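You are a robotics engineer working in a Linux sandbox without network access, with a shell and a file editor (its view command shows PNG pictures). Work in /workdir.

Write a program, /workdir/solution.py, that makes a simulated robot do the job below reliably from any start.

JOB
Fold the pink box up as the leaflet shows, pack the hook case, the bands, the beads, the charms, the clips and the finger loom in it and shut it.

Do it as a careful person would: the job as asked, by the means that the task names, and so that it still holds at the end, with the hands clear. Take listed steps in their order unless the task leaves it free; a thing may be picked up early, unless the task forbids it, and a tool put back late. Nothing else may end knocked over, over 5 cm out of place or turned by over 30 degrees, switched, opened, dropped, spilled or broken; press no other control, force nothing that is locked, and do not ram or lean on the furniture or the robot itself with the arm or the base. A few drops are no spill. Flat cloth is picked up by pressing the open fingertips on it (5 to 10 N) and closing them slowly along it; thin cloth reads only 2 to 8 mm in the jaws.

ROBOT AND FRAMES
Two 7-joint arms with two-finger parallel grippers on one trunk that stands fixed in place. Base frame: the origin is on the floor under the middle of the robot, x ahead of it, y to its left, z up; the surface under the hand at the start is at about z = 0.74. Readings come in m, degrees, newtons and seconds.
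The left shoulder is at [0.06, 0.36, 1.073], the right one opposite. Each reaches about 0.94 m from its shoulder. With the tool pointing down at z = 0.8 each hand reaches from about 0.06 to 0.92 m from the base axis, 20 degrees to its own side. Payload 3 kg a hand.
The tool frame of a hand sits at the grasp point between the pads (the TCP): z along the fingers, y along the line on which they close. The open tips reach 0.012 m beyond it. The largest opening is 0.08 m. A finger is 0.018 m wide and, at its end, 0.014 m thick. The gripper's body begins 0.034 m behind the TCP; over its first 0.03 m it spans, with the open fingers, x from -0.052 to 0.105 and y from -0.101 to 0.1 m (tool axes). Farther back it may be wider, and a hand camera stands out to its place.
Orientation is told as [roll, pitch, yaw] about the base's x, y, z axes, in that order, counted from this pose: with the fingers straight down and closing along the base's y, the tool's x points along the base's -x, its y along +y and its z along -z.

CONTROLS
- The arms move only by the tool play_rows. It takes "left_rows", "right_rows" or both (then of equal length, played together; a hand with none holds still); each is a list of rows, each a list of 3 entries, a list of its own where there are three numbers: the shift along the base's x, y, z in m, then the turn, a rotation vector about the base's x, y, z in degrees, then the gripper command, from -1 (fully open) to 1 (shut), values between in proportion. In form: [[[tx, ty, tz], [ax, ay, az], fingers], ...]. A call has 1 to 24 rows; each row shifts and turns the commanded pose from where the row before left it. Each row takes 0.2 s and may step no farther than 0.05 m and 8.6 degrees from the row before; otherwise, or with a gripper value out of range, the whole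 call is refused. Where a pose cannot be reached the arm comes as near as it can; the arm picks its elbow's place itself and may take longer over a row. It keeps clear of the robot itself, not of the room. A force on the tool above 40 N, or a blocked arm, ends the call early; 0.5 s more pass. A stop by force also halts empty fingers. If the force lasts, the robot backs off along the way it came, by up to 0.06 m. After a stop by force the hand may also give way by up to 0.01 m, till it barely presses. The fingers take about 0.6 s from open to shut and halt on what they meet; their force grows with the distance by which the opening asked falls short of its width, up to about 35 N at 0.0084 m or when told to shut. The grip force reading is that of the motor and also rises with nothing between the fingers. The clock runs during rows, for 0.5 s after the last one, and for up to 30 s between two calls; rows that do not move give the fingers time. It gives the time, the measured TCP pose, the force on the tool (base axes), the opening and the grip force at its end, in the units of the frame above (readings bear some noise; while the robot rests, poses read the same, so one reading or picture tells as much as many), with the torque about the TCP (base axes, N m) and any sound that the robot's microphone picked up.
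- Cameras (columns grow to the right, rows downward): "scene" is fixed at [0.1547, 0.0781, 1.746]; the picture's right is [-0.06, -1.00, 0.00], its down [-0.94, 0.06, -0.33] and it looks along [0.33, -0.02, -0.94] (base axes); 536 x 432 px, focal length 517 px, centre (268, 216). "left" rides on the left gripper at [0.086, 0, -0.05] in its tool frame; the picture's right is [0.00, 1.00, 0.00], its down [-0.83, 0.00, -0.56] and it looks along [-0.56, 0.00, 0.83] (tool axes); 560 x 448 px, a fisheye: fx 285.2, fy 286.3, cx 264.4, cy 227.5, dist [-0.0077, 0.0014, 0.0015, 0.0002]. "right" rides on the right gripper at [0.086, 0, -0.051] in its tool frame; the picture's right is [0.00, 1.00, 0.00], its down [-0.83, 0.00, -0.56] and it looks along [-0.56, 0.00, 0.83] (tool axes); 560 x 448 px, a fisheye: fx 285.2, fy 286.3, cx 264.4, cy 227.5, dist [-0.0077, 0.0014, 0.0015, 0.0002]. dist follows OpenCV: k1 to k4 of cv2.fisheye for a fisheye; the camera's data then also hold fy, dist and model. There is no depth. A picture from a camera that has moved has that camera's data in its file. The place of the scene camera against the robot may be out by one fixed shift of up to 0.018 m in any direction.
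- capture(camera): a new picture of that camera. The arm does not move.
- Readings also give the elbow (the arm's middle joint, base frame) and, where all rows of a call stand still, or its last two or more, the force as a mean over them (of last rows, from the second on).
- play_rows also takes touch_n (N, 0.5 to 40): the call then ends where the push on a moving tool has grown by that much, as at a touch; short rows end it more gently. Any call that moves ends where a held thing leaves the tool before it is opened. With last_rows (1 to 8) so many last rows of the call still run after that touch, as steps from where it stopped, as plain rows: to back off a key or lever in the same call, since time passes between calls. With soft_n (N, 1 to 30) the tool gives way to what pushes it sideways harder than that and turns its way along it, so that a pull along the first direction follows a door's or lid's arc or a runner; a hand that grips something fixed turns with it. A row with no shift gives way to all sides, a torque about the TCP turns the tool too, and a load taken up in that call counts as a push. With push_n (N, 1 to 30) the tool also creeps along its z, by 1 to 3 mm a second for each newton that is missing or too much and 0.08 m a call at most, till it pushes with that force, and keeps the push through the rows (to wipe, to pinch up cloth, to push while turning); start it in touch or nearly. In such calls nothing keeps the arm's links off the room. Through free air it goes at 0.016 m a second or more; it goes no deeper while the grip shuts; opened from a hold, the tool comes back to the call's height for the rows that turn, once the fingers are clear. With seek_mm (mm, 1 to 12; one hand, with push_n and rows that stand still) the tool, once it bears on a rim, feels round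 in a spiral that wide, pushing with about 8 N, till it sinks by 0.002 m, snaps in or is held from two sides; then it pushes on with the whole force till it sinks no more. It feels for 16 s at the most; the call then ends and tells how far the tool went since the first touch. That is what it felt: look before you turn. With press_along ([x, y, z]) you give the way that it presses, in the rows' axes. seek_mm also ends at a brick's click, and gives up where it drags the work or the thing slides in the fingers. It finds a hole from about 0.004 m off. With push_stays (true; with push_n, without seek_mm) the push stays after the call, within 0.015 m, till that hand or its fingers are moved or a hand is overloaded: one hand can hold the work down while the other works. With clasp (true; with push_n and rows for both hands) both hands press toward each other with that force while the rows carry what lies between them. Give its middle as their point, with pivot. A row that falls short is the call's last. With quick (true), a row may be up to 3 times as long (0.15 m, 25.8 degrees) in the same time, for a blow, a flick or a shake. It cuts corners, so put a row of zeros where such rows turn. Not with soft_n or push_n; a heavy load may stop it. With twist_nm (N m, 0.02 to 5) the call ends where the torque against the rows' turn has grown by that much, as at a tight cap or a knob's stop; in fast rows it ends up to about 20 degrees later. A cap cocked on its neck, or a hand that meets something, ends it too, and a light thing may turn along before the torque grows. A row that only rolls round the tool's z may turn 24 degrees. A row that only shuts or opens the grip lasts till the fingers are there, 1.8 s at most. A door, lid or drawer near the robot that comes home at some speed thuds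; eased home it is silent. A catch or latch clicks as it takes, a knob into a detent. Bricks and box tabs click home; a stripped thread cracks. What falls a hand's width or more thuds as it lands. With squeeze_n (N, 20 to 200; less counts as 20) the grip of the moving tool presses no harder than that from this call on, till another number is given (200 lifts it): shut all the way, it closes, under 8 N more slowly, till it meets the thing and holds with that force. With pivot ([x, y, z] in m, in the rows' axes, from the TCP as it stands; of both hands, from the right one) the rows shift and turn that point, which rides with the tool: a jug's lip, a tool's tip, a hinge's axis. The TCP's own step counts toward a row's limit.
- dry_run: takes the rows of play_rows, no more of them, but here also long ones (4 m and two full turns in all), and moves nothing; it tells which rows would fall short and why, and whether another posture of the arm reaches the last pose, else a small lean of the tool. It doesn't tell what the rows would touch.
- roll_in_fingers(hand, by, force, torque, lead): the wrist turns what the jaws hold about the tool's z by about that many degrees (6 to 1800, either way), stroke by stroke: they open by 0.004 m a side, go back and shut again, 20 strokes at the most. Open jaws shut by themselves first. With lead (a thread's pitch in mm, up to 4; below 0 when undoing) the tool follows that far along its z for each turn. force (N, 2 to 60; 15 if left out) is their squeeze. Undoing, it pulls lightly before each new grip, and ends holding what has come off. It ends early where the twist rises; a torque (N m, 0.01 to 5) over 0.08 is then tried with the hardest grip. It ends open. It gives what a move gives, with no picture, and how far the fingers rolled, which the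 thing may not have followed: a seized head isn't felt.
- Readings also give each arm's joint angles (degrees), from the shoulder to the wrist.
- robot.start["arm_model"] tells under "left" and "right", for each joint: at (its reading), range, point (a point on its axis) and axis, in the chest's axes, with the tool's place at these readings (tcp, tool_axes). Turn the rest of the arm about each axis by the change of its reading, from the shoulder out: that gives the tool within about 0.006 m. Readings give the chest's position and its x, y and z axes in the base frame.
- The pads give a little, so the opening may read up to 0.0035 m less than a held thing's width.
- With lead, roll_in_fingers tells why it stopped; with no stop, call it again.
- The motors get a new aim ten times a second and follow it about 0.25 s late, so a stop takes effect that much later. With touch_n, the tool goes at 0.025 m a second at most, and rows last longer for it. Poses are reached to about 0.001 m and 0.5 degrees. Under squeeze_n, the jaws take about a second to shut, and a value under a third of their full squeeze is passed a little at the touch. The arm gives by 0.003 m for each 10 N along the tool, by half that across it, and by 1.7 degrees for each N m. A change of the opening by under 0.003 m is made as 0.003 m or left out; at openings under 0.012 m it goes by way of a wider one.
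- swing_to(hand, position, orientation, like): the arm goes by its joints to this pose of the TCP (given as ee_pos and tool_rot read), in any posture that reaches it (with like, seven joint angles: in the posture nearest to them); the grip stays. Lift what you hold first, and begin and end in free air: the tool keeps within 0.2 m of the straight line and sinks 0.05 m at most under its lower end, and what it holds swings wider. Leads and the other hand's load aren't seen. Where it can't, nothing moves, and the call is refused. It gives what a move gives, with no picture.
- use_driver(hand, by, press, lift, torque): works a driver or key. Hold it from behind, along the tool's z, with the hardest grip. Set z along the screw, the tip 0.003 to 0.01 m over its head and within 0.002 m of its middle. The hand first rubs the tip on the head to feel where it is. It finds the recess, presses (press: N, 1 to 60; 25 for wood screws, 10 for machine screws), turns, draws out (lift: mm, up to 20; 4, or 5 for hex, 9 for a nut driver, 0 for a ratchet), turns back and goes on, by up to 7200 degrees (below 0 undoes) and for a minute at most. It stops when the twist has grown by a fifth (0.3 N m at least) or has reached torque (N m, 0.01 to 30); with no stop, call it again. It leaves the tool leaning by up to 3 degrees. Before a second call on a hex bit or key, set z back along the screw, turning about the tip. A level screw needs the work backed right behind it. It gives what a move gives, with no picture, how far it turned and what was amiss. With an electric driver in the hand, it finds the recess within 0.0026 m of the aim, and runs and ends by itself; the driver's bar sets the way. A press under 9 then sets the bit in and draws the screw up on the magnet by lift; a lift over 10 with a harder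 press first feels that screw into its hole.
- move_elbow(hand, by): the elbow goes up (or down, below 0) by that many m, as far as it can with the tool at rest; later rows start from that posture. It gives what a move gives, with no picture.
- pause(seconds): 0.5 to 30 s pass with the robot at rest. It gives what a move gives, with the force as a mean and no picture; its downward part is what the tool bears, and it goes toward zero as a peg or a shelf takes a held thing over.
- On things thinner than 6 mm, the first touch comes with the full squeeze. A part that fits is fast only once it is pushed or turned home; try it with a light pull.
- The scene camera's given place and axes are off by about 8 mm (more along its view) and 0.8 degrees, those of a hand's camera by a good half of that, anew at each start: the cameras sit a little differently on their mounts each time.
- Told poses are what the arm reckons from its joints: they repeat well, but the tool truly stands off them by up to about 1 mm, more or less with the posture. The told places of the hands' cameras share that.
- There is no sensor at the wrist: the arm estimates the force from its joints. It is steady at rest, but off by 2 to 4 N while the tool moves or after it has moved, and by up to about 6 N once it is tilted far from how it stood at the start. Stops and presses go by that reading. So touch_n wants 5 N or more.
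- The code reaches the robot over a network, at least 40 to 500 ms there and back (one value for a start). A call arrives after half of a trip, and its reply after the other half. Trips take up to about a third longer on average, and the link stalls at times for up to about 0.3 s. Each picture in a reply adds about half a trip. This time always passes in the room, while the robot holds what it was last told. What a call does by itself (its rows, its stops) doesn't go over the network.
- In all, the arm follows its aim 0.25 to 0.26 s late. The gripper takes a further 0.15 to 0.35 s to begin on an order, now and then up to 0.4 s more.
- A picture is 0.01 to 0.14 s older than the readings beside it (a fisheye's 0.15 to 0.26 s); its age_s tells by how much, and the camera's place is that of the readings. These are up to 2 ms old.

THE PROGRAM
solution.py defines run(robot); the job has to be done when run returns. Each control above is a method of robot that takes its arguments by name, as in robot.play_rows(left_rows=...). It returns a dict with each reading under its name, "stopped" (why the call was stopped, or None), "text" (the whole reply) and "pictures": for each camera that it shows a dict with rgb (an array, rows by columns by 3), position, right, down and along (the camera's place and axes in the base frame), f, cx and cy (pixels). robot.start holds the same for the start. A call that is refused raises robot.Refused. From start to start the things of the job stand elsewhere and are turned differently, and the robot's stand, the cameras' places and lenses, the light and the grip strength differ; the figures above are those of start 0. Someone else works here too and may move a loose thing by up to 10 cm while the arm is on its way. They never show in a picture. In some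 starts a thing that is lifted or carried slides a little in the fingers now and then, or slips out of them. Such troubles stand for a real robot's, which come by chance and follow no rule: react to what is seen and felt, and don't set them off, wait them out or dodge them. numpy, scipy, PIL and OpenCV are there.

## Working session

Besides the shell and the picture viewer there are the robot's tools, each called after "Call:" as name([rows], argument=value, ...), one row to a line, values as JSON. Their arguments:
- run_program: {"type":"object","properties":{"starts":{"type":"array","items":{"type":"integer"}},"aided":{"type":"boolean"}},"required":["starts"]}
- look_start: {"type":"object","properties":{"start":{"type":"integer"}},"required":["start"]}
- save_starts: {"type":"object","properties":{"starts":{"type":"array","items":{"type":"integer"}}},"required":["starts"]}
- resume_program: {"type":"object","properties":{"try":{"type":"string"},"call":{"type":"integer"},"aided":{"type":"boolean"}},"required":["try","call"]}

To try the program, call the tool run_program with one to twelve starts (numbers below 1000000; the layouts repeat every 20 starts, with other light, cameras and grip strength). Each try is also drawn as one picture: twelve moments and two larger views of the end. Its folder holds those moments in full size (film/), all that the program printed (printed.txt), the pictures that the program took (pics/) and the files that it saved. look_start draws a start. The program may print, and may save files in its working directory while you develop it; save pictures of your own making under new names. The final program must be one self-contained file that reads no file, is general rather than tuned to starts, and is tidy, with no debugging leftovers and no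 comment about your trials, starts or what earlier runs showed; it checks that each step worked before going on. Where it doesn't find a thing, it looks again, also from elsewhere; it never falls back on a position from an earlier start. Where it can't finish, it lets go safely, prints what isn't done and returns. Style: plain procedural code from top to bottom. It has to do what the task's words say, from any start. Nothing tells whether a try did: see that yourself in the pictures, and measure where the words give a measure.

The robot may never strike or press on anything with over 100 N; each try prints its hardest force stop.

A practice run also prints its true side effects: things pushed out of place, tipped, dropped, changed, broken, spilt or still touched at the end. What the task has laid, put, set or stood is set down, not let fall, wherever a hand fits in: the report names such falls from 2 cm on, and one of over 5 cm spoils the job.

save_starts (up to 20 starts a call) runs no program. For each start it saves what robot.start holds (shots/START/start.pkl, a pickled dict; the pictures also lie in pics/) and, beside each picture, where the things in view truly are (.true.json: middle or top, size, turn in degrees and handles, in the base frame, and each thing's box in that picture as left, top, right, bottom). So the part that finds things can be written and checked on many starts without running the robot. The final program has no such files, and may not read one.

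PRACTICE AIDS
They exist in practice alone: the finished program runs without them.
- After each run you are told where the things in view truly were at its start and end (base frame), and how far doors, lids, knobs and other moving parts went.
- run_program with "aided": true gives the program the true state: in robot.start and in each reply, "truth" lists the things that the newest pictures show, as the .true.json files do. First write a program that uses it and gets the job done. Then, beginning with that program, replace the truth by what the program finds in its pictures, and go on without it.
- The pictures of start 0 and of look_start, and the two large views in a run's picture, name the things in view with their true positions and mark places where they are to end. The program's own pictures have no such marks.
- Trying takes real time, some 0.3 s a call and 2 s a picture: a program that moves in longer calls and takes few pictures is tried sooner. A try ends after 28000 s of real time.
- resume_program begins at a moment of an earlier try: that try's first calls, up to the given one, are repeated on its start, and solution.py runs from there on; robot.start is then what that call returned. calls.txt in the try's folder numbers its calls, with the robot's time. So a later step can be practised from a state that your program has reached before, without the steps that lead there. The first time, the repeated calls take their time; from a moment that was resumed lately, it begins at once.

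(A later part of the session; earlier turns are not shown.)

Call:
run_program(starts=[0,3,5,10,17,6], aided=true)

```text
start 0: the program ran to its end; ended at 692 s after 354 calls; force stops 5, the hardest at 60 N; side effects: none; picture: runs/064_start0/film.png
truly, at the start (base frame, m): pink box middle [0.547, -0.035, 0.741], turned -3.0 degrees; hook case middle [0.468, -0.328, 0.748], turned 177.0 degrees; pink box inside top [0.547, -0.034, 0.743], turned -3.0 degrees; bands middle [0.43, 0.358, 0.75], turned -51.0 degrees; beads middle [0.73, 0.337, 0.75], turned 147.0 degrees; charms middle [0.5, 0.336, 0.75], turned 171.0 degrees; clips middle [0.497, -0.255, 0.748], turned -115.0 degrees; finger loom middle [0.58, -0.271, 0.751], turned -18.0 degrees; pink box wall top middle [0.54, -0.157, 0.741], turned to -0.0 degrees (shut 90.0, open 0.0); pink box inner wall middle [0.538, -0.184, 0.741], turned to 0.0 degrees (shut 90.0, open 0.0); pink box front wall middle [0.541, -0.13, 0.741], turned to -0.0 degrees (shut 90.0, open 0.0); pink box lid flap middle [0.563, 0.235, 0.741], turned to 0.0 degrees (shut 90.0, open 0.0); pink box left front ear middle [0.436, -0.126, 0.741], turned to -0.0 degrees (shut 90.0, open 0.0); pink box right front ear middle [0.646, -0.139, 0.741], turned to -0.0 degrees (shut 90.0, open 0.0); pink box lid middle [0.558, 0.15, 0.741], turned to 0.0 degrees (shut 90.0, open 0.0); pink box left side middle [0.442, -0.029, 0.741], turned to -0.0 degrees (shut 90.0, open 0.0)
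truly, at the end (base frame, m): pink box middle [0.526, -0.119, 0.741], turned 6.0 degrees; hook case middle [0.529, -0.07, 0.751], turned -175.0 degrees; pink box inside top [0.525, -0.117, 0.743], turned 6.0 degrees; bands middle [0.483, -0.155, 0.753], turned -40.0 degrees; beads middle [0.529, -0.153, 0.753], turned 158.0 degrees; charms middle [0.572, -0.148, 0.753], turned 176.0 degrees; clips middle [0.484, -0.104, 0.751], turned -75.0 degrees; finger loom middle [0.562, -0.095, 0.754], turned 5.0 degrees; pink box lid flap middle [0.499, 0.151, 0.742], turned to 0.2 degrees (shut 90.0, open 0.0); pink box lid middle [0.507, 0.066, 0.742], turned to 0.0 degrees (shut 90.0, open 0.0); pink box right lid wing middle [0.583, 0.076, 0.759], turned to 90.9 degrees (shut 90.0, open 0.0); pink box left lid wing middle [0.413, 0.059, 0.742], turned to 0.3 degrees (shut 90.0, open 0.0); pink box wall top middle [0.532, -0.187, 0.789], turned to 88.3 degrees (shut 90.0, open 0.0); pink box front wall middle [0.533, -0.19, 0.765], turned to 89.4 degrees (shut 90.0, open 0.0); pink box inner wall middle [0.532, -0.183, 0.766], turned to 90.8 degrees (shut 90.0, open 0.0); pink box right front ear middle [0.585, -0.182, 0.765], turned to 89.6 degrees (shut 90.0, open 0.0)
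truly, parts that move: pink box wall top turns from 90 (shut) to 0 (open) degrees: -0 at the start, -0.3 to 98.4 on the way, 88.3 at the end; pink box inner wall turns from 90 (shut) to 0 (open) degrees: 0 at the start, -0.1 to 108.1 on the way, 90.8 at the end; pink box front wall turns from 90 (shut) to 0 (open) degrees: -0 at the start, -0.1 to 90.7 on the way, 89.4 at the end; pink box lid flap turns from 90 (shut) to 0 (open) degrees: 0 at the start, 0 to 0.2 on the way, 0.2 at the end; pink box left front ear turns from 90 (shut) to 0 (open) degrees: -0 at the start, -25.1 to 146.1 on the way, 89.6 at the end; pink box right front ear turns from 90 (shut) to 0 (open) degrees: -0 at the start, -17.8 to 145.4 on the way, 89.6 at the end; pink box lid turns from 90 (shut) to 0 (open) degrees: 0 at the start, -0.1 to 0.1 on the way, 0 at the end; pink box left side turns from 90 (shut) to 0 (open) degrees: -0 at the start, -0 to 147.1 on the way, 89.1 at the end
Trying again: a hand ran into something.
Trying again: the far wing would not come up from the table.
Trying again: a hand ran into something.
Trying again: a hand ran into something.
Trying again: a hand ran into something.
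Trying again: a hand ran into something.
Stopped: the near wing does not stay upright. Not done: folding the wings and the flap, shutting the lid.

start 3: the program ran to its end; ended at 743 s after 379 calls; force stops 6, the hardest at 62 N; side effects: none; picture: runs/064_start3/film.png
truly, at the start (base frame, m): pink box middle [0.563, 0.233, 0.741], turned -165.0 degrees; hook case middle [0.688, -0.105, 0.748], turned -14.0 degrees; pink box inside top [0.564, 0.232, 0.743], turned -165.0 degrees; bands middle [0.489, 0.464, 0.75], turned 57.0 degrees; beads middle [0.41, 0.478, 0.75], turned 60.0 degrees; charms middle [0.456, 0.547, 0.75], turned -90.0 degrees; clips middle [0.432, -0.197, 0.748], turned -146.0 degrees; finger loom middle [0.428, 0.015, 0.751], turned 159.0 degrees; pink box lid flap middle [0.634, -0.028, 0.741], turned to 0.0 degrees (shut 90.0, open 0.0); pink box lid middle [0.612, 0.054, 0.741], turned to 0.0 degrees (shut 90.0, open 0.0); pink box right lid wing middle [0.521, 0.027, 0.741], turned to 0.0 degrees (shut 90.0, open 0.0); pink box left lid wing middle [0.704, 0.076, 0.741], turned to 0.0 degrees (shut 90.0, open 0.0); pink box inner wall middle [0.525, 0.377, 0.741], turned to 0.0 degrees (shut 90.0, open 0.0); pink box wall top middle [0.532, 0.351, 0.741], turned to -0.0 degrees (shut 90.0, open 0.0); pink box back wall middle [0.588, 0.141, 0.741], turned to -0.0 degrees (shut 90.0, open 0.0); pink box front wall middle [0.539, 0.325, 0.741], turned to -0.0 degrees (shut 90.0, open 0.0)
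truly, at the end (base frame, m): pink box middle [0.477, 0.117, 0.741], turned 174.0 degrees; hook case middle [0.479, 0.069, 0.751], turned -6.0 degrees; pink box inside top [0.477, 0.115, 0.743], turned 174.0 degrees; bands middle [0.435, 0.152, 0.753], turned 50.0 degrees; beads middle [0.48, 0.148, 0.753], turned 56.0 degrees; charms middle [0.528, 0.143, 0.753], turned -105.0 degrees; clips middle [0.436, 0.104, 0.751], turned 167.0 degrees; finger loom middle [0.513, 0.093, 0.754], turned 173.0 degrees; pink box lid flap middle [0.45, -0.152, 0.742], turned to 0.5 degrees (shut 90.0, open 0.0); pink box lid middle [0.458, -0.067, 0.742], turned to -0.0 degrees (shut 90.0, open 0.0); pink box left lid wing middle [0.535, -0.078, 0.759], turned to 89.2 degrees (shut 90.0, open 0.0); pink box right lid wing middle [0.364, -0.061, 0.742], turned to 0.3 degrees (shut 90.0, open 0.0); pink box wall top middle [0.484, 0.185, 0.789], turned to 88.4 degrees (shut 90.0, open 0.0); pink box front wall middle [0.485, 0.188, 0.765], turned to 89.4 degrees (shut 90.0, open 0.0); pink box inner wall middle [0.484, 0.181, 0.766], turned to 90.7 degrees (shut 90.0, open 0.0); pink box left front ear middle [0.537, 0.18, 0.765], turned to 89.6 degrees (shut 90.0, open 0.0)
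truly, parts that move: pink box lid flap turns from 90 (shut) to 0 (open) degrees: 0 at the start, 0 to 0.5 on the way, 0.5 at the end; pink box lid turns from 90 (shut) to 0 (open) degrees: 0 at the start, -0.1 to 0.4 on the way, -0 at the end; pink box right lid wing turns from 90 (shut) to 0 (open) degrees: 0 at the start, 0 to 0.3 on the way, 0.3 at the end; pink box left lid wing turns from 90 (shut) to 0 (open) degrees: 0 at the start, 0 to 156.3 on the way, 89.2 at the end; pink box inner wall turns from 90 (shut) to 0 (open) degrees: 0 at the start, 0 to 106.9 on the way, 90.7 at the end; pink box wall top turns from 90 (shut) to 0 (open) degrees: -0 at the start, -0.3 to 98.4 on the way, 88.4 at the end; pink box back wall turns from 90 (shut) to 0 (open) degrees: -0 at the start, -0.5 to 0.2 on the way, 0 at the end; pink box front wall turns from 90 (shut) to 0 (open) degrees: -0 at the start, -0.1 to 90.9 on the way, 89.4 at the end
Trying again: a hand ran into something.
Trying again: a hand ran into something.
Trying again: the far wing would not come up from the table.
Trying again: a hand ran into something.
Trying again: a hand ran into something.
Trying again: a hand ran into something.
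Trying again: a hand ran into something.
Stopped: the near wing does not stay upright. Not done: folding the wings and the flap, shutting the lid.

start 5: the program ran to its end; ended at 450 s after 260 calls; force stops 4, the hardest at 44 N; side effects: none; picture: runs/064_start5/film.png
truly, at the start (base frame, m): pink box middle [0.622, -0.101, 0.741], turned -1.0 degrees; hook case middle [0.565, -0.417, 0.748], turned 8.0 degrees; pink box inside top [0.622, -0.099, 0.743], turned -1.0 degrees; bands middle [0.429, 0.265, 0.75], turned 73.0 degrees; beads middle [0.542, 0.288, 0.75], turned -100.0 degrees; charms middle [0.757, 0.229, 0.75], turned 68.0 degrees; clips middle [0.435, -0.313, 0.748], turned -107.0 degrees; finger loom middle [0.573, -0.319, 0.751], turned 43.0 degrees; pink box lid flap middle [0.627, 0.17, 0.741], turned to 0.0 degrees (shut 90.0, open 0.0); pink box lid middle [0.625, 0.084, 0.741], turned to -0.0 degrees (shut 90.0, open 0.0); pink box left lid wing middle [0.531, 0.089, 0.741], turned to 0.0 degrees (shut 90.0, open 0.0); pink box right lid wing middle [0.72, 0.086, 0.741], turned to 0.0 degrees (shut 90.0, open 0.0); pink box back wall middle [0.624, -0.006, 0.741], turned to -0.0 degrees (shut 90.0, open 0.0); pink box left front ear middle [0.516, -0.197, 0.741], turned to -0.0 degrees (shut 90.0, open 0.0); pink box left back ear middle [0.519, -0.005, 0.741], turned to 0.0 degrees (shut 90.0, open 0.0); pink box right back ear middle [0.729, -0.008, 0.741], turned to 0.0 degrees (shut 90.0, open 0.0)
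truly, at the end (base frame, m): pink box middle [0.544, -0.023, 0.742], turned -1.0 degrees; hook case middle [0.565, -0.417, 0.748], turned 8.0 degrees; pink box inside top [0.544, -0.021, 0.743], turned -1.0 degrees; bands middle [0.459, 0.359, 0.75], turned 73.0 degrees; beads middle [0.539, 0.379, 0.75], turned -100.0 degrees; charms middle [0.757, 0.229, 0.75], turned 68.0 degrees; clips middle [0.435, -0.313, 0.748], turned -107.0 degrees; finger loom middle [0.679, -0.4, 0.751], turned 1.0 degrees; pink box lid flap middle [0.549, 0.248, 0.742], turned to 0.4 degrees (shut 90.0, open 0.0); pink box inner wall middle [0.543, -0.118, 0.797], turned to 22.8 degrees (shut 90.0, open 0.0); pink box wall top middle [0.543, -0.131, 0.774], turned to 61.3 degrees (shut 90.0, open 0.0); pink box lid middle [0.547, 0.163, 0.742], turned to 0.0 degrees (shut 90.0, open 0.0); pink box left lid wing middle [0.453, 0.167, 0.742], turned to 0.3 degrees (shut 90.0, open 0.0); pink box front wall middle [0.543, -0.113, 0.756], turned to 37.6 degrees (shut 90.0, open 0.0); pink box right lid wing middle [0.642, 0.164, 0.742], turned to 0.2 degrees (shut 90.0, open 0.0); pink box left front ear middle [0.489, -0.094, 0.767], turned to 81.7 degrees (shut 90.0, open 0.0)
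truly, parts that move: pink box lid flap turns from 90 (shut) to 0 (open) degrees: 0 at the start, 0 to 0.4 on the way, 0.4 at the end; pink box lid turns from 90 (shut) to 0 (open) degrees: -0 at the start, -0 to 0.8 on the way, 0 at the end; pink box left lid wing turns from 90 (shut) to 0 (open) degrees: 0 at the start, 0 to 0.3 on the way, 0.3 at the end; pink box right lid wing turns from 90 (shut) to 0 (open) degrees: 0 at the start, 0 to 0.2 on the way, 0.2 at the end; pink box back wall turns from 90 (shut) to 0 (open) degrees: -0 at the start, -1 to 0.5 on the way, -0 at the end; pink box left front ear turns from 90 (shut) to 0 (open) degrees: -0 at the start, -26.1 to 144.1 on the way, 81.7 at the end; pink box left back ear turns from 90 (shut) to 0 (open) degrees: 0 at the start, -26.5 to 161.6 on the way, 91.1 at the end; pink box right back ear turns from 90 (shut) to 0 (open) degrees: 0 at the start, -20.8 to 159 on the way, 89.8 at the end
Trying again: a hand ran into something.
Trying again: a hand ran into something.
Trying again: a hand ran into something.
Trying again: a hand ran into something.
Stopped: the tabs have not clicked home. Not done: rolling the front wall, packing, folding the wings and the flap, shutting the lid.

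start 10: the program ran to its end; ended at 187 s after 132 calls; force stops 5, the hardest at 40 N; side effects: none; picture: runs/064_start10/film.png
truly, at the start (base frame, m): pink box middle [0.379, 0.131, 0.741], turned -22.0 degrees; hook case middle [0.408, -0.239, 0.748], turned 3.0 degrees; pink box inside top [0.38, 0.133, 0.743], turned -22.0 degrees; bands middle [0.507, 0.479, 0.75], turned -88.0 degrees; beads middle [0.299, 0.435, 0.75], turned -51.0 degrees; charms middle [0.383, 0.415, 0.75], turned 42.0 degrees; clips middle [0.629, -0.169, 0.748], turned 21.0 degrees; finger loom middle [0.57, -0.072, 0.751], turned 67.0 degrees; leaflet middle [0.768, 0.105, 0.873], turned -90.0 degrees; pink box right front ear middle [0.439, 0.001, 0.741], turned to -0.0 degrees (shut 90.0, open 0.0); pink box right side middle [0.477, 0.091, 0.741], turned to -0.0 degrees (shut 90.0, open 0.0); pink box lid flap middle [0.482, 0.382, 0.741], turned to 0.0 degrees (shut 90.0, open 0.0); pink box right back ear middle [0.512, 0.179, 0.741], turned to 0.0 degrees (shut 90.0, open 0.0); pink box lid middle [0.45, 0.303, 0.741], turned to -0.0 degrees (shut 90.0, open 0.0); pink box left lid wing middle [0.363, 0.341, 0.741], turned to 0.0 degrees (shut 90.0, open 0.0); pink box right lid wing middle [0.538, 0.269, 0.741], turned to 0.0 degrees (shut 90.0, open 0.0)
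truly, at the end (base frame, m): pink box middle [0.431, -0.033, 0.742], turned 0.0 degrees; hook case middle [0.4, -0.32, 0.748], turned 0.0 degrees; pink box inside top [0.431, -0.031, 0.743], turned 0.0 degrees; bands middle [0.507, 0.479, 0.75], turned -88.0 degrees; beads middle [0.299, 0.435, 0.75], turned -51.0 degrees; charms middle [0.38, 0.52, 0.75], turned 42.0 degrees; finger loom middle [0.599, -0.239, 0.751], turned 0.0 degrees; pink box lid flap middle [0.433, 0.238, 0.742], turned to 0.4 degrees (shut 90.0, open 0.0); pink box inner wall middle [0.43, -0.182, 0.742], turned to 0.2 degrees (shut 90.0, open 0.0); pink box lid middle [0.432, 0.152, 0.741], turned to 0.0 degrees (shut 90.0, open 0.0); pink box wall top middle [0.43, -0.155, 0.742], turned to 0.7 degrees (shut 90.0, open 0.0); pink box left lid wing middle [0.337, 0.156, 0.742], turned to 0.4 degrees (shut 90.0, open 0.0); pink box front wall middle [0.43, -0.128, 0.742], turned to -0.0 degrees (shut 90.0, open 0.0); pink box right lid wing middle [0.527, 0.154, 0.742], turned to 0.6 degrees (shut 90.0, open 0.0); pink box left front ear middle [0.325, -0.13, 0.742], turned to 0.1 degrees (shut 90.0, open 0.0); pink box right front ear middle [0.535, -0.131, 0.742], turned to 0.1 degrees (shut 90.0, open 0.0)
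truly, parts that move: pink box right front ear turns from 90 (shut) to 0 (open) degrees: -0 at the start, -0 to 0.1 on the way, 0.1 at the end; pink box right side turns from 90 (shut) to 0 (open) degrees: -0 at the start, -0 to 0.1 on the way, 0.1 at the end; pink box lid flap turns from 90 (shut) to 0 (open) degrees: 0 at the start, 0 to 0.4 on the way, 0.4 at the end; pink box right back ear turns from 90 (shut) to 0 (open) degrees: 0 at the start, 0 to 0 on the way, 0 at the end; pink box lid turns from 90 (shut) to 0 (open) degrees: -0 at the start, -0 to 0.1 on the way, 0 at the end; pink box left lid wing turns from 90 (shut) to 0 (open) degrees: 0 at the start, 0 to 0.4 on the way, 0.4 at the end; pink box right lid wing turns from 90 (shut) to 0 (open) degrees: 0 at the start, 0 to 0.6 on the way, 0.6 at the end; pink box back wall turns from 90 (shut) to 0 (open) degrees: -0 at the start, -0.1 to -0 on the way, -0 at the end
Trying again: a hand ran into something.
Trying again: a hand ran into something.
Trying again: a hand ran into something.
Trying again: a hand ran into something.
Trying again: a hand ran into something.
Stopped: the blank cannot be slid into place. Not done: laying the blank straight, raising the sides, folding the ears, rolling the front wall, packing, folding the wings and the flap, shutting the lid.

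start 17: the program ran to its end; ended at 408 s after 232 calls; force stops 4, the hardest at 45 N; side effects: none; picture: runs/064_start17/film.png
truly, at the start (base frame, m): pink box middle [0.506, -0.051, 0.741], turned 1.0 degrees; hook case middle [0.416, -0.245, 0.748], turned -31.0 degrees; pink box inside top [0.506, -0.049, 0.743], turned 1.0 degrees; bands middle [0.405, 0.287, 0.75], turned -38.0 degrees; beads middle [0.635, 0.332, 0.75], turned 157.0 degrees; charms middle [0.473, 0.391, 0.75], turned -139.0 degrees; clips middle [0.627, -0.274, 0.748], turned 3.0 degrees; finger loom middle [0.441, -0.333, 0.751], turned -52.0 degrees; pink box lid flap middle [0.5, 0.219, 0.741], turned to 0.0 degrees (shut 90.0, open 0.0); pink box lid middle [0.502, 0.134, 0.741], turned to -0.0 degrees (shut 90.0, open 0.0); pink box left lid wing middle [0.407, 0.135, 0.741], turned to 0.0 degrees (shut 90.0, open 0.0); pink box inner wall middle [0.509, -0.2, 0.741], turned to 0.0 degrees (shut 90.0, open 0.0); pink box right lid wing middle [0.597, 0.139, 0.741], turned to 0.0 degrees (shut 90.0, open 0.0); pink box wall top middle [0.509, -0.173, 0.741], turned to -0.0 degrees (shut 90.0, open 0.0); pink box front wall middle [0.508, -0.146, 0.741], turned to -0.0 degrees (shut 90.0, open 0.0); pink box left front ear middle [0.403, -0.151, 0.741], turned to -0.0 degrees (shut 90.0, open 0.0)
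truly, at the end (base frame, m): pink box middle [0.49, -0.028, 0.742], turned 0.0 degrees; hook case middle [0.542, -0.38, 0.748], turned 0.0 degrees; pink box inside top [0.49, -0.026, 0.743], turned 0.0 degrees; bands middle [0.401, 0.381, 0.75], turned -38.0 degrees; beads middle [0.635, 0.332, 0.75], turned 157.0 degrees; charms middle [0.473, 0.391, 0.75], turned -139.0 degrees; clips middle [0.627, -0.274, 0.748], turned 3.0 degrees; finger loom middle [0.441, -0.333, 0.751], turned -52.0 degrees; pink box lid flap middle [0.489, 0.243, 0.742], turned to 0.3 degrees (shut 90.0, open 0.0); pink box wall top middle [0.49, -0.133, 0.778], turned to 57.0 degrees (shut 90.0, open 0.0); pink box inner wall middle [0.49, -0.113, 0.794], turned to 44.1 degrees (shut 90.0, open 0.0); pink box lid middle [0.489, 0.157, 0.741], turned to 0.1 degrees (shut 90.0, open 0.0); pink box left lid wing middle [0.394, 0.16, 0.742], turned to 0.4 degrees (shut 90.0, open 0.0); pink box front wall middle [0.49, -0.117, 0.758], turned to 44.1 degrees (shut 90.0, open 0.0); pink box right lid wing middle [0.584, 0.161, 0.742], turned to 0.2 degrees (shut 90.0, open 0.0); pink box left front ear middle [0.436, -0.1, 0.767], turned to 82.9 degrees (shut 90.0, open 0.0)
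truly, parts that move: pink box lid flap turns from 90 (shut) to 0 (open) degrees: 0 at the start, 0 to 0.3 on the way, 0.3 at the end; pink box lid turns from 90 (shut) to 0 (open) degrees: -0 at the start, -0 to 0.4 on the way, 0.1 at the end; pink box left lid wing turns from 90 (shut) to 0 (open) degrees: 0 at the start, 0 to 0.4 on the way, 0.4 at the end; pink box inner wall turns from 90 (shut) to 0 (open) degrees: 0 at the start, 0 to 109.7 on the way, 44.1 at the end; pink box right lid wing turns from 90 (shut) to 0 (open) degrees: 0 at the start, 0 to 0.2 on the way, 0.2 at the end; pink box wall top turns from 90 (shut) to 0 (open) degrees: -0 at the start, -0.2 to 98.3 on the way, 57 at the end; pink box front wall turns from 90 (shut) to 0 (open) degrees: -0 at the start, -0.1 to 90.7 on the way, 44.1 at the end; pink box left front ear turns from 90 (shut) to 0 (open) degrees: -0 at the start, -24.6 to 145.2 on the way, 82.9 at the end
Trying again: a hand ran into something.
Trying again: a hand ran into something.
Trying again: a hand ran into something.
Trying again: a hand ran into something.
Stopped: the tabs have not clicked home. Not done: rolling the front wall, packing, folding the wings and the flap, shutting the lid.

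start 6: the program ran to its end; ended at 602 s after 268 calls; force stops 3, the hardest at 52 N; side effects: none; picture: runs/064_start6/film.png
truly, at the start (base frame, m): pink box middle [0.369, 0.067, 0.741], turned -16.0 degrees; hook case middle [0.54, -0.113, 0.748], turned -123.0 degrees; pink box inside top [0.369, 0.069, 0.743], turned -16.0 degrees; bands middle [0.581, 0.491, 0.75], turned 32.0 degrees; beads middle [0.382, 0.446, 0.75], turned -19.0 degrees; charms middle [0.458, 0.495, 0.75], turned 23.0 degrees; clips middle [0.434, -0.182, 0.748], turned 75.0 degrees; finger loom middle [0.352, -0.252, 0.751], turned -109.0 degrees; pink box lid flap middle [0.443, 0.328, 0.741], turned to 0.0 degrees (shut 90.0, open 0.0); pink box lid middle [0.419, 0.246, 0.741], turned to 0.0 degrees (shut 90.0, open 0.0); pink box left lid wing middle [0.329, 0.274, 0.741], turned to 0.0 degrees (shut 90.0, open 0.0); pink box right side middle [0.47, 0.039, 0.741], turned to -0.0 degrees (shut 90.0, open 0.0); pink box right front ear middle [0.443, -0.055, 0.741], turned to -0.0 degrees (shut 90.0, open 0.0); leaflet middle [0.706, 0.177, 0.873], turned -96.0 degrees; pink box right lid wing middle [0.511, 0.223, 0.741], turned to 0.0 degrees (shut 90.0, open 0.0); pink box right back ear middle [0.496, 0.13, 0.741], turned to 0.0 degrees (shut 90.0, open 0.0)
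truly, at the end (base frame, m): pink box middle [0.403, -0.033, 0.741], turned 0.0 degrees; hook case middle [0.641, -0.159, 0.748], turned 180.0 degrees; pink box inside top [0.403, -0.031, 0.743], turned 0.0 degrees; beads middle [0.382, 0.446, 0.75], turned -19.0 degrees; charms middle [0.458, 0.495, 0.75], turned 23.0 degrees; clips middle [0.441, -0.3, 0.748], turned 75.0 degrees; finger loom middle [0.36, -0.34, 0.751], turned 180.0 degrees; pink box lid flap middle [0.404, 0.238, 0.742], turned to 0.2 degrees (shut 90.0, open 0.0); pink box inner wall middle [0.402, -0.182, 0.742], turned to 0.1 degrees (shut 90.0, open 0.0); pink box wall top middle [0.402, -0.155, 0.742], turned to 0.5 degrees (shut 90.0, open 0.0); pink box lid middle [0.403, 0.152, 0.742], turned to -0.0 degrees (shut 90.0, open 0.0); pink box left lid wing middle [0.309, 0.156, 0.742], turned to 0.2 degrees (shut 90.0, open 0.0); pink box front wall middle [0.403, -0.128, 0.742], turned to 0.1 degrees (shut 90.0, open 0.0); pink box right lid wing middle [0.498, 0.155, 0.742], turned to 0.2 degrees (shut 90.0, open 0.0); pink box left front ear middle [0.298, -0.13, 0.742], turned to 0.0 degrees (shut 90.0, open 0.0); pink box right front ear middle [0.498, -0.131, 0.76], turned to -0.0 degrees (shut 90.0, open 0.0)
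truly, parts that move: pink box lid flap turns from 90 (shut) to 0 (open) degrees: 0 at the start, 0 to 0.3 on the way, 0.2 at the end; pink box lid turns from 90 (shut) to 0 (open) degrees: 0 at the start, 0 to 0.1 on the way, -0 at the end; pink box left lid wing turns from 90 (shut) to 0 (open) degrees: 0 at the start, 0 to 0.3 on the way, 0.2 at the end; pink box right side turns from 90 (shut) to 0 (open) degrees: -0 at the start, -0 to 106.2 on the way, 52.4 at the end; pink box right front ear turns from 90 (shut) to 0 (open) degrees: -0 at the start, -0 to -0 on the way, -0 at the end; pink box right lid wing turns from 90 (shut) to 0 (open) degrees: 0 at the start, 0 to 0.3 on the way, 0.2 at the end; pink box right back ear turns from 90 (shut) to 0 (open) degrees: 0 at the start, 0 to 0.1 on the way, 0.1 at the end; pink box back wall turns from 90 (shut) to 0 (open) degrees: -0 at the start, -0.1 to 0.1 on the way, 0 at the end
Trying again: a hand ran into something.
Trying again: a hand ran into something.
Trying again: a hand ran into something.
Trying again: the near side would not come up from the table.
Trying again: the near side would not come up from the table.
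Trying again: the near side would not come up from the table.
Trying again: the near side would not come up from the table.
Stopped: the near side is not raised. Not done: raising the sides, folding the ears, rolling the front wall, packing, folding the wings and the flap, shutting the lid.
```

```bash
cd /workdir; grep -E "STEP|PLACE|SEEN|THING|INHAND|PACKED|MOVED|TILT|PRINT|END|limit|reach" runs/064_start0/log.txt | sed -E 's/\[ +/[/g; s/ +/ /g' | cut -c1-230
```

```text
[0] STEP 0 t=0
PLACE [534. -35. 0.] edge 384.0 leaflet [767. -185.5 796.3 233.5] mirror 1
[14] STEP 1 t=22
[17] THING finger loom err [0.1 -0.5] 0
[22] travel<carry f[47.2 -324.7 68.2] F[0 1 -1] g25 MOVED finger loom [0. -89. 64.] |[13 0 1] -3 0
INHAND finger loom [68.7 75.2] [0.5 -0.2]
[24] carry<park f[47.5 -324.3 32.8] F[2 -1 -1] g25 MOVED finger loom [0. 1. -36.] |[13 0 1] -3 0
[25] carry<park f[47.3 -324.5 5.5] F[1 -1 0] g25 MOVED finger loom [0. 0. -27.] |[13 0 1] -3 0
[29] THING clips err [-0.2 0. ] 0
[34] travel<carry f[-32.9 -365.2 69.2] F[0 1 -2] g35 MOVED clips [2. -146. 63.] |[13 0 1] -3 0
INHAND clips [72.6 108.9] [1.3 -1.7]
[36] carry<park f[-33.1 -364.4 33. ] F[1 -1 0] g35 MOVED clips [0. 1. -36.] |[13 0 1] -3 0
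[37] carry<park f[-32.4 -365. 6. ] F[0 0 1] g35 MOVED clips [1. -1. -27.] |[13 0 1] -3 0
[42] SEEN [546.6 -35.3 -3.6] 0.95 err [-0.4 -0.3] -0.6 
[55] SEEN [537. -35.4 -1. ] 0.98 err [0. -0.4] -0.0 
[61] SEEN [537.3 -35.3 -1. ] 0.98 err [0.3 -0.3] -0.0 
[61] STEP 2 t=96
[62] travel<hold_down l[-35. 118.1 132.7] F[0 0 0] g70 ['stopped in row 5 (left hand): the force on the tool passed its limit at 41 N (the readings are from after the stop) (hand on the other arm); the commanded pose '] |[0 0 2] 0
PRINT Trying again: a hand ran into something.
[66] SEEN [537.1 -35.4 -1. ] 0.96 err [0.1 -0.4] -0.0 fasi=-1/0 nesi=-0/0
[81] SEEN [534.5 -37.2 -1.2] 0.97 err [-0.5 -0.2] -0.2 fasi=51/52 nesi=0/0
[97] SEEN [537.2 -36.4 -1.2] 0.96 err [-0.8 -0.4] -0.2 fasi=51/52 nesi=52/52
[105] SEEN [537.9 -36.9 -1.3] 0.74 err [-0.1 0.1] -0.3 fasi=84/85 nesi=86/86
[105] STEP 3 t=194
[122] SEEN [537.8 -36.9 -1.3] 0.83 err [-0.2 0.1] -0.3 fasi=77/79 nesi=79/81 fabaea=94/93 nebaea=94/92
[139] SEEN [537.6 -37.2 -1.3] 0.92 err [-0.4 -0.2] -0.3 fasi=79/79 nesi=77/77 fafrea=82/84 nefrea=82/84
[145] SEEN [538.4 -37.7 -1.6] 0.89 err [-0.6 0.3] -0.6 fasi=85/85 nesi=87/87
[145] STEP 4 t=283
[164] SEEN [539.3 -36.5 -1.6] 0.90 err [0.3 0.5] -0.6 frwa=48/50 wato=35/32
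[184] SEEN [539.3 -36.2 -1.6] 0.81 err [-0.7 -0.2] -0.6 fabaea=96/93 nebaea=94/92
[184] STEP 5 t=366
[187] THING charms err [1.4 -0.8] 0
[192] travel<carry l[46.5 -6.4 67.9] F[1 1 -1] g42 MOVED charms [84. -378. 63.] |[1 0 2] 1 0
INHAND charms [70.3 93.7] [0.2 -0.3]
[194] carry<pack l[47.1 -6. 34.8] F[1 1 0] g42 MOVED charms [0. 0. -33.] |[1 0 2] 1 0
[195] carry<pack l[47.1 -6. 7.8] F[0 1 0] g42 MOVED charms [0. 0. -27.] |[1 0 2] 1 0
[201] nudge<pack l[46.8 6.1 9.3] F[2 0 -1] g1 MOVED charms [-1. -27. 0.] |[1 0 2] 1 0
[203] THING bands err [0.5 -1. ] 0
[208] travel<carry l[-46.7 -7.1 68.1] F[2 0 -1] g42 MOVED bands [62. -398. 63.] |[1 0 2] 1 0
INHAND bands [70.4 95.4] [-0.7 -0.2]
[210] carry<pack l[-45.6 -7.1 35.1] F[1 1 -1] g42 MOVED bands [1. 0. -36.] |[1 0 2] 1 0
[211] carry<pack l[-45.7 -6.9 10.1] F[1 1 3] g42 MOVED bands [0. 0. -25.] |[1 0 1] 1 0
[219] THING beads err [0.8 -0.3] 0
[224] travel<carry l[-0.1 -7.3 68.8] F[2 0 -1] g42 MOVED beads [-191. -379. 61.] |[1 0 1] 1 0
INHAND beads [69. 97.3] [-0.3 -7.5]
[226] carry<pack l[-0.4 -7.2 36.3] F[0 1 -1] g42 MOVED beads [0. 0. -33.] |[1 0 1] 1 0
[227] carry<pack l[0.4 -7.5 11. ] F[1 1 5] g42 MOVED beads [1. 0. -25.] |[1 0 1] 1 0
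[233] nudge<pack l[0. 4.8 10.9] F[1 -1 -2] g1 MOVED beads [-1. -28. 0.] |[1 0 1] 1 0
[236] THING finger loom err [-0.3 -0.1] 0
[241] travel<carry f[27. 20.1 67.4] F[0 0 0] g25 MOVED finger loom [0. 343. 64.] |[1 0 1] 1 0
INHAND finger loom [68.8 98. ] [-0.8 -1.3]
[243] carry<pack f[26.5 19.9 34.1] F[0 0 0] g25 MOVED finger loom [0. 0. -33.] |[1 0 1] 1 0
[244] carry<pack f[26.7 20.4 7.5] F[1 -1 -1] g25 MOVED finger loom [0. 1. -27.] |[1 0 1] 1 0
[248] THING clips err [-0.2 -0.6] 0
[253] travel<carry f[-39.1 18.4 67.7] F[0 0 0] g35 MOVED clips [1. 383. 63.] |[1 0 1] 1 0
INHAND clips [72.6 109.6] [5.9 3.1]
[255] carry<pack f[-39.3 17.9 34.9] F[1 -1 -1] g35 MOVED clips [0. 0. -33.] |[1 0 1] 1 0
[256] carry<pack f[-39.6 18.2 8.1] F[0 0 0] g35 MOVED clips [0. 0. -27.] |[1 0 1] 1 0
[260] THING hook case err [-0.2 -1.3] -0
[265] travel<carry f[-3.7 48.8 68.6] F[2 1 -1] g19 MOVED hook case [80. 342. 63.] |[1 0 1] 1 0
INHAND hook case [70.6 61.1] [-1.3 -4.1]
[267] carry<pack f[-3.8 49.2 35.8] F[0 0 -1] g19 MOVED hook case [0. 1. -32.] |[1 0 1] 1 0
[268] carry<pack f[-3.2 48.2 8.9] F[0 -1 0] g19 MOVED hook case [0. -1. -27.] |[1 0 1] 1 0
[272] THING hook case err [0.6 -1.1] -2
PACKED hook case (array([9. , 47.4, 0. ]), 177.9353625156267)
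[272] THING finger loom err [-0.1 -1.2] -1
PACKED finger loom (array([39.1, 19.2, 0. ]), 178.70121736548805)
[272] THING clips err [0.5 -1.3] 0
PACKED clips (array([-39.4, 16.9, 0. ]), 146.2808863201121)
[272] THING bands err [-0.7 -0.6] 0
PACKED bands (array([-46.1, -33.6, 0. ]), 291.612318654359)
[272] THING beads err [-0.6 -1.3] 0
PACKED beads (array([0. , -36.1, 0. ]), 41.70874311308487)
[272] THING charms err [-0.4 -1.8] 0
PACKED charms (array([44.3, -35.3, 0. ]), 91.51370522260495)
[275] SEEN [539.6 -36.3 -1.6] 0.81 err [-0.4 -0.3] -0.6 
[275] STEP 6 t=522
[279] slide_tray<attempt f[1. -68.8 34.5] F[0 0 0] g9 MOVED pink box [-5. -79. 1.] MOVED hook case [-7. -78. 1.] MOVED bands [-4. -80. 1.] MOVED beads [-4. -78. 1.] MOVED charms [-4. -78. 1.] MOVED clips [-5. -80. 1.] MOVED finger
[283] SEEN [534.5 -114.7 -0.3] 0.77 err [-0.5 0.3] -0.3 
[284] travel<hold_down f[-44.8 140.3 103.3] F[2 -1 -1] g70 ['right hand out of reach, approached as far as the arm can: row 12 (row 12: the arm would meet the other arm; short by 0.031 m and 8.0 degrees)'] |[1 0 1] 0 0
[289] travel<catch_edge l[-2.6 197.7 191.1] F[2 1 0] g45 ['left hand out of reach, approached as far as the arm can: row 2 (row 2: the arm would meet the other arm; short by 0.014 m and 8.0 degrees)'] |[1 0 1] 0 0
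PRINT Trying again: the far wing would not come up from the table.
[313] SEEN [527. -119.7 5.2] 0.87 err [-1. 0.3] 0.2 fawi=-0/-0
[332] SEEN [525.3 -118.8 5.5] 0.82 err [-0.7 0.2] -0.5 fawi=91/91
[333] travel<hold_down f[25. 73.8 118.4] F[2 -8 0] g70 ['right hand out of reach, approached as far as the arm can: row 10 (row 10: the arm would meet the other arm; short by 0.026 m and 7.0 degrees)', 'stopped in row 10 (left han
PRINT Trying again: a hand ran into something.
[337] SEEN [525.4 -118.6 5.5] 0.85 err [-0.6 0.4] -0.5 newi=1/0
[338] travel<hold_down f[23.5 70.4 119.8] F[-1 0 0] g70 ['right hand out of reach, approached as far as the arm can: row 9 (row 9: the arm would meet the other arm; short by 0.01 m and 2.0 degrees)', 'stopped in row 10 (left hand)
PRINT Trying again: a hand ran into something.
[342] SEEN [525.3 -118.7 5.4] 0.81 err [-0.7 0.3] -0.6 newi=1/0
[343] travel<hold_down f[24.3 72.5 118.9] F[1 0 0] g70 ['right hand out of reach, approached as far as the arm can: row 10 (row 10: the arm would meet the other arm; short by 0.032 m and 8.0 degrees)', 'stopped in row 10 (left han
PRINT Trying again: a hand ran into something.
[347] SEEN [525.3 -118.7 5.4] 0.84 err [-0.7 0.3] -0.6 newi=1/0
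[348] travel<hold_down f[24.6 74.6 120. ] F[0 -4 2] g70 ['right hand out of reach, approached as far as the arm can: row 10 (row 10: the arm would meet the other arm; short by 0.031 m and 8.0 degrees)', 'stopped in row 10 (left ha
PRINT Trying again: a hand ran into something.
[352] SEEN [525.3 -118.7 5.5] 0.84 err [-0.7 0.3] -0.5 newi=1/0
PRINT Stopped: the near wing does not stay upright. Not done: folding the wings and the flap, shutting the lid.
END t=692 fasi=89 nesi=89 fafrea=90 nefrea=90 fabaea=93 nebaea=92 frwa=89 wato=88 inwa=91 bawa=0 li=0 fawi=91 newi=0 fl=0
```

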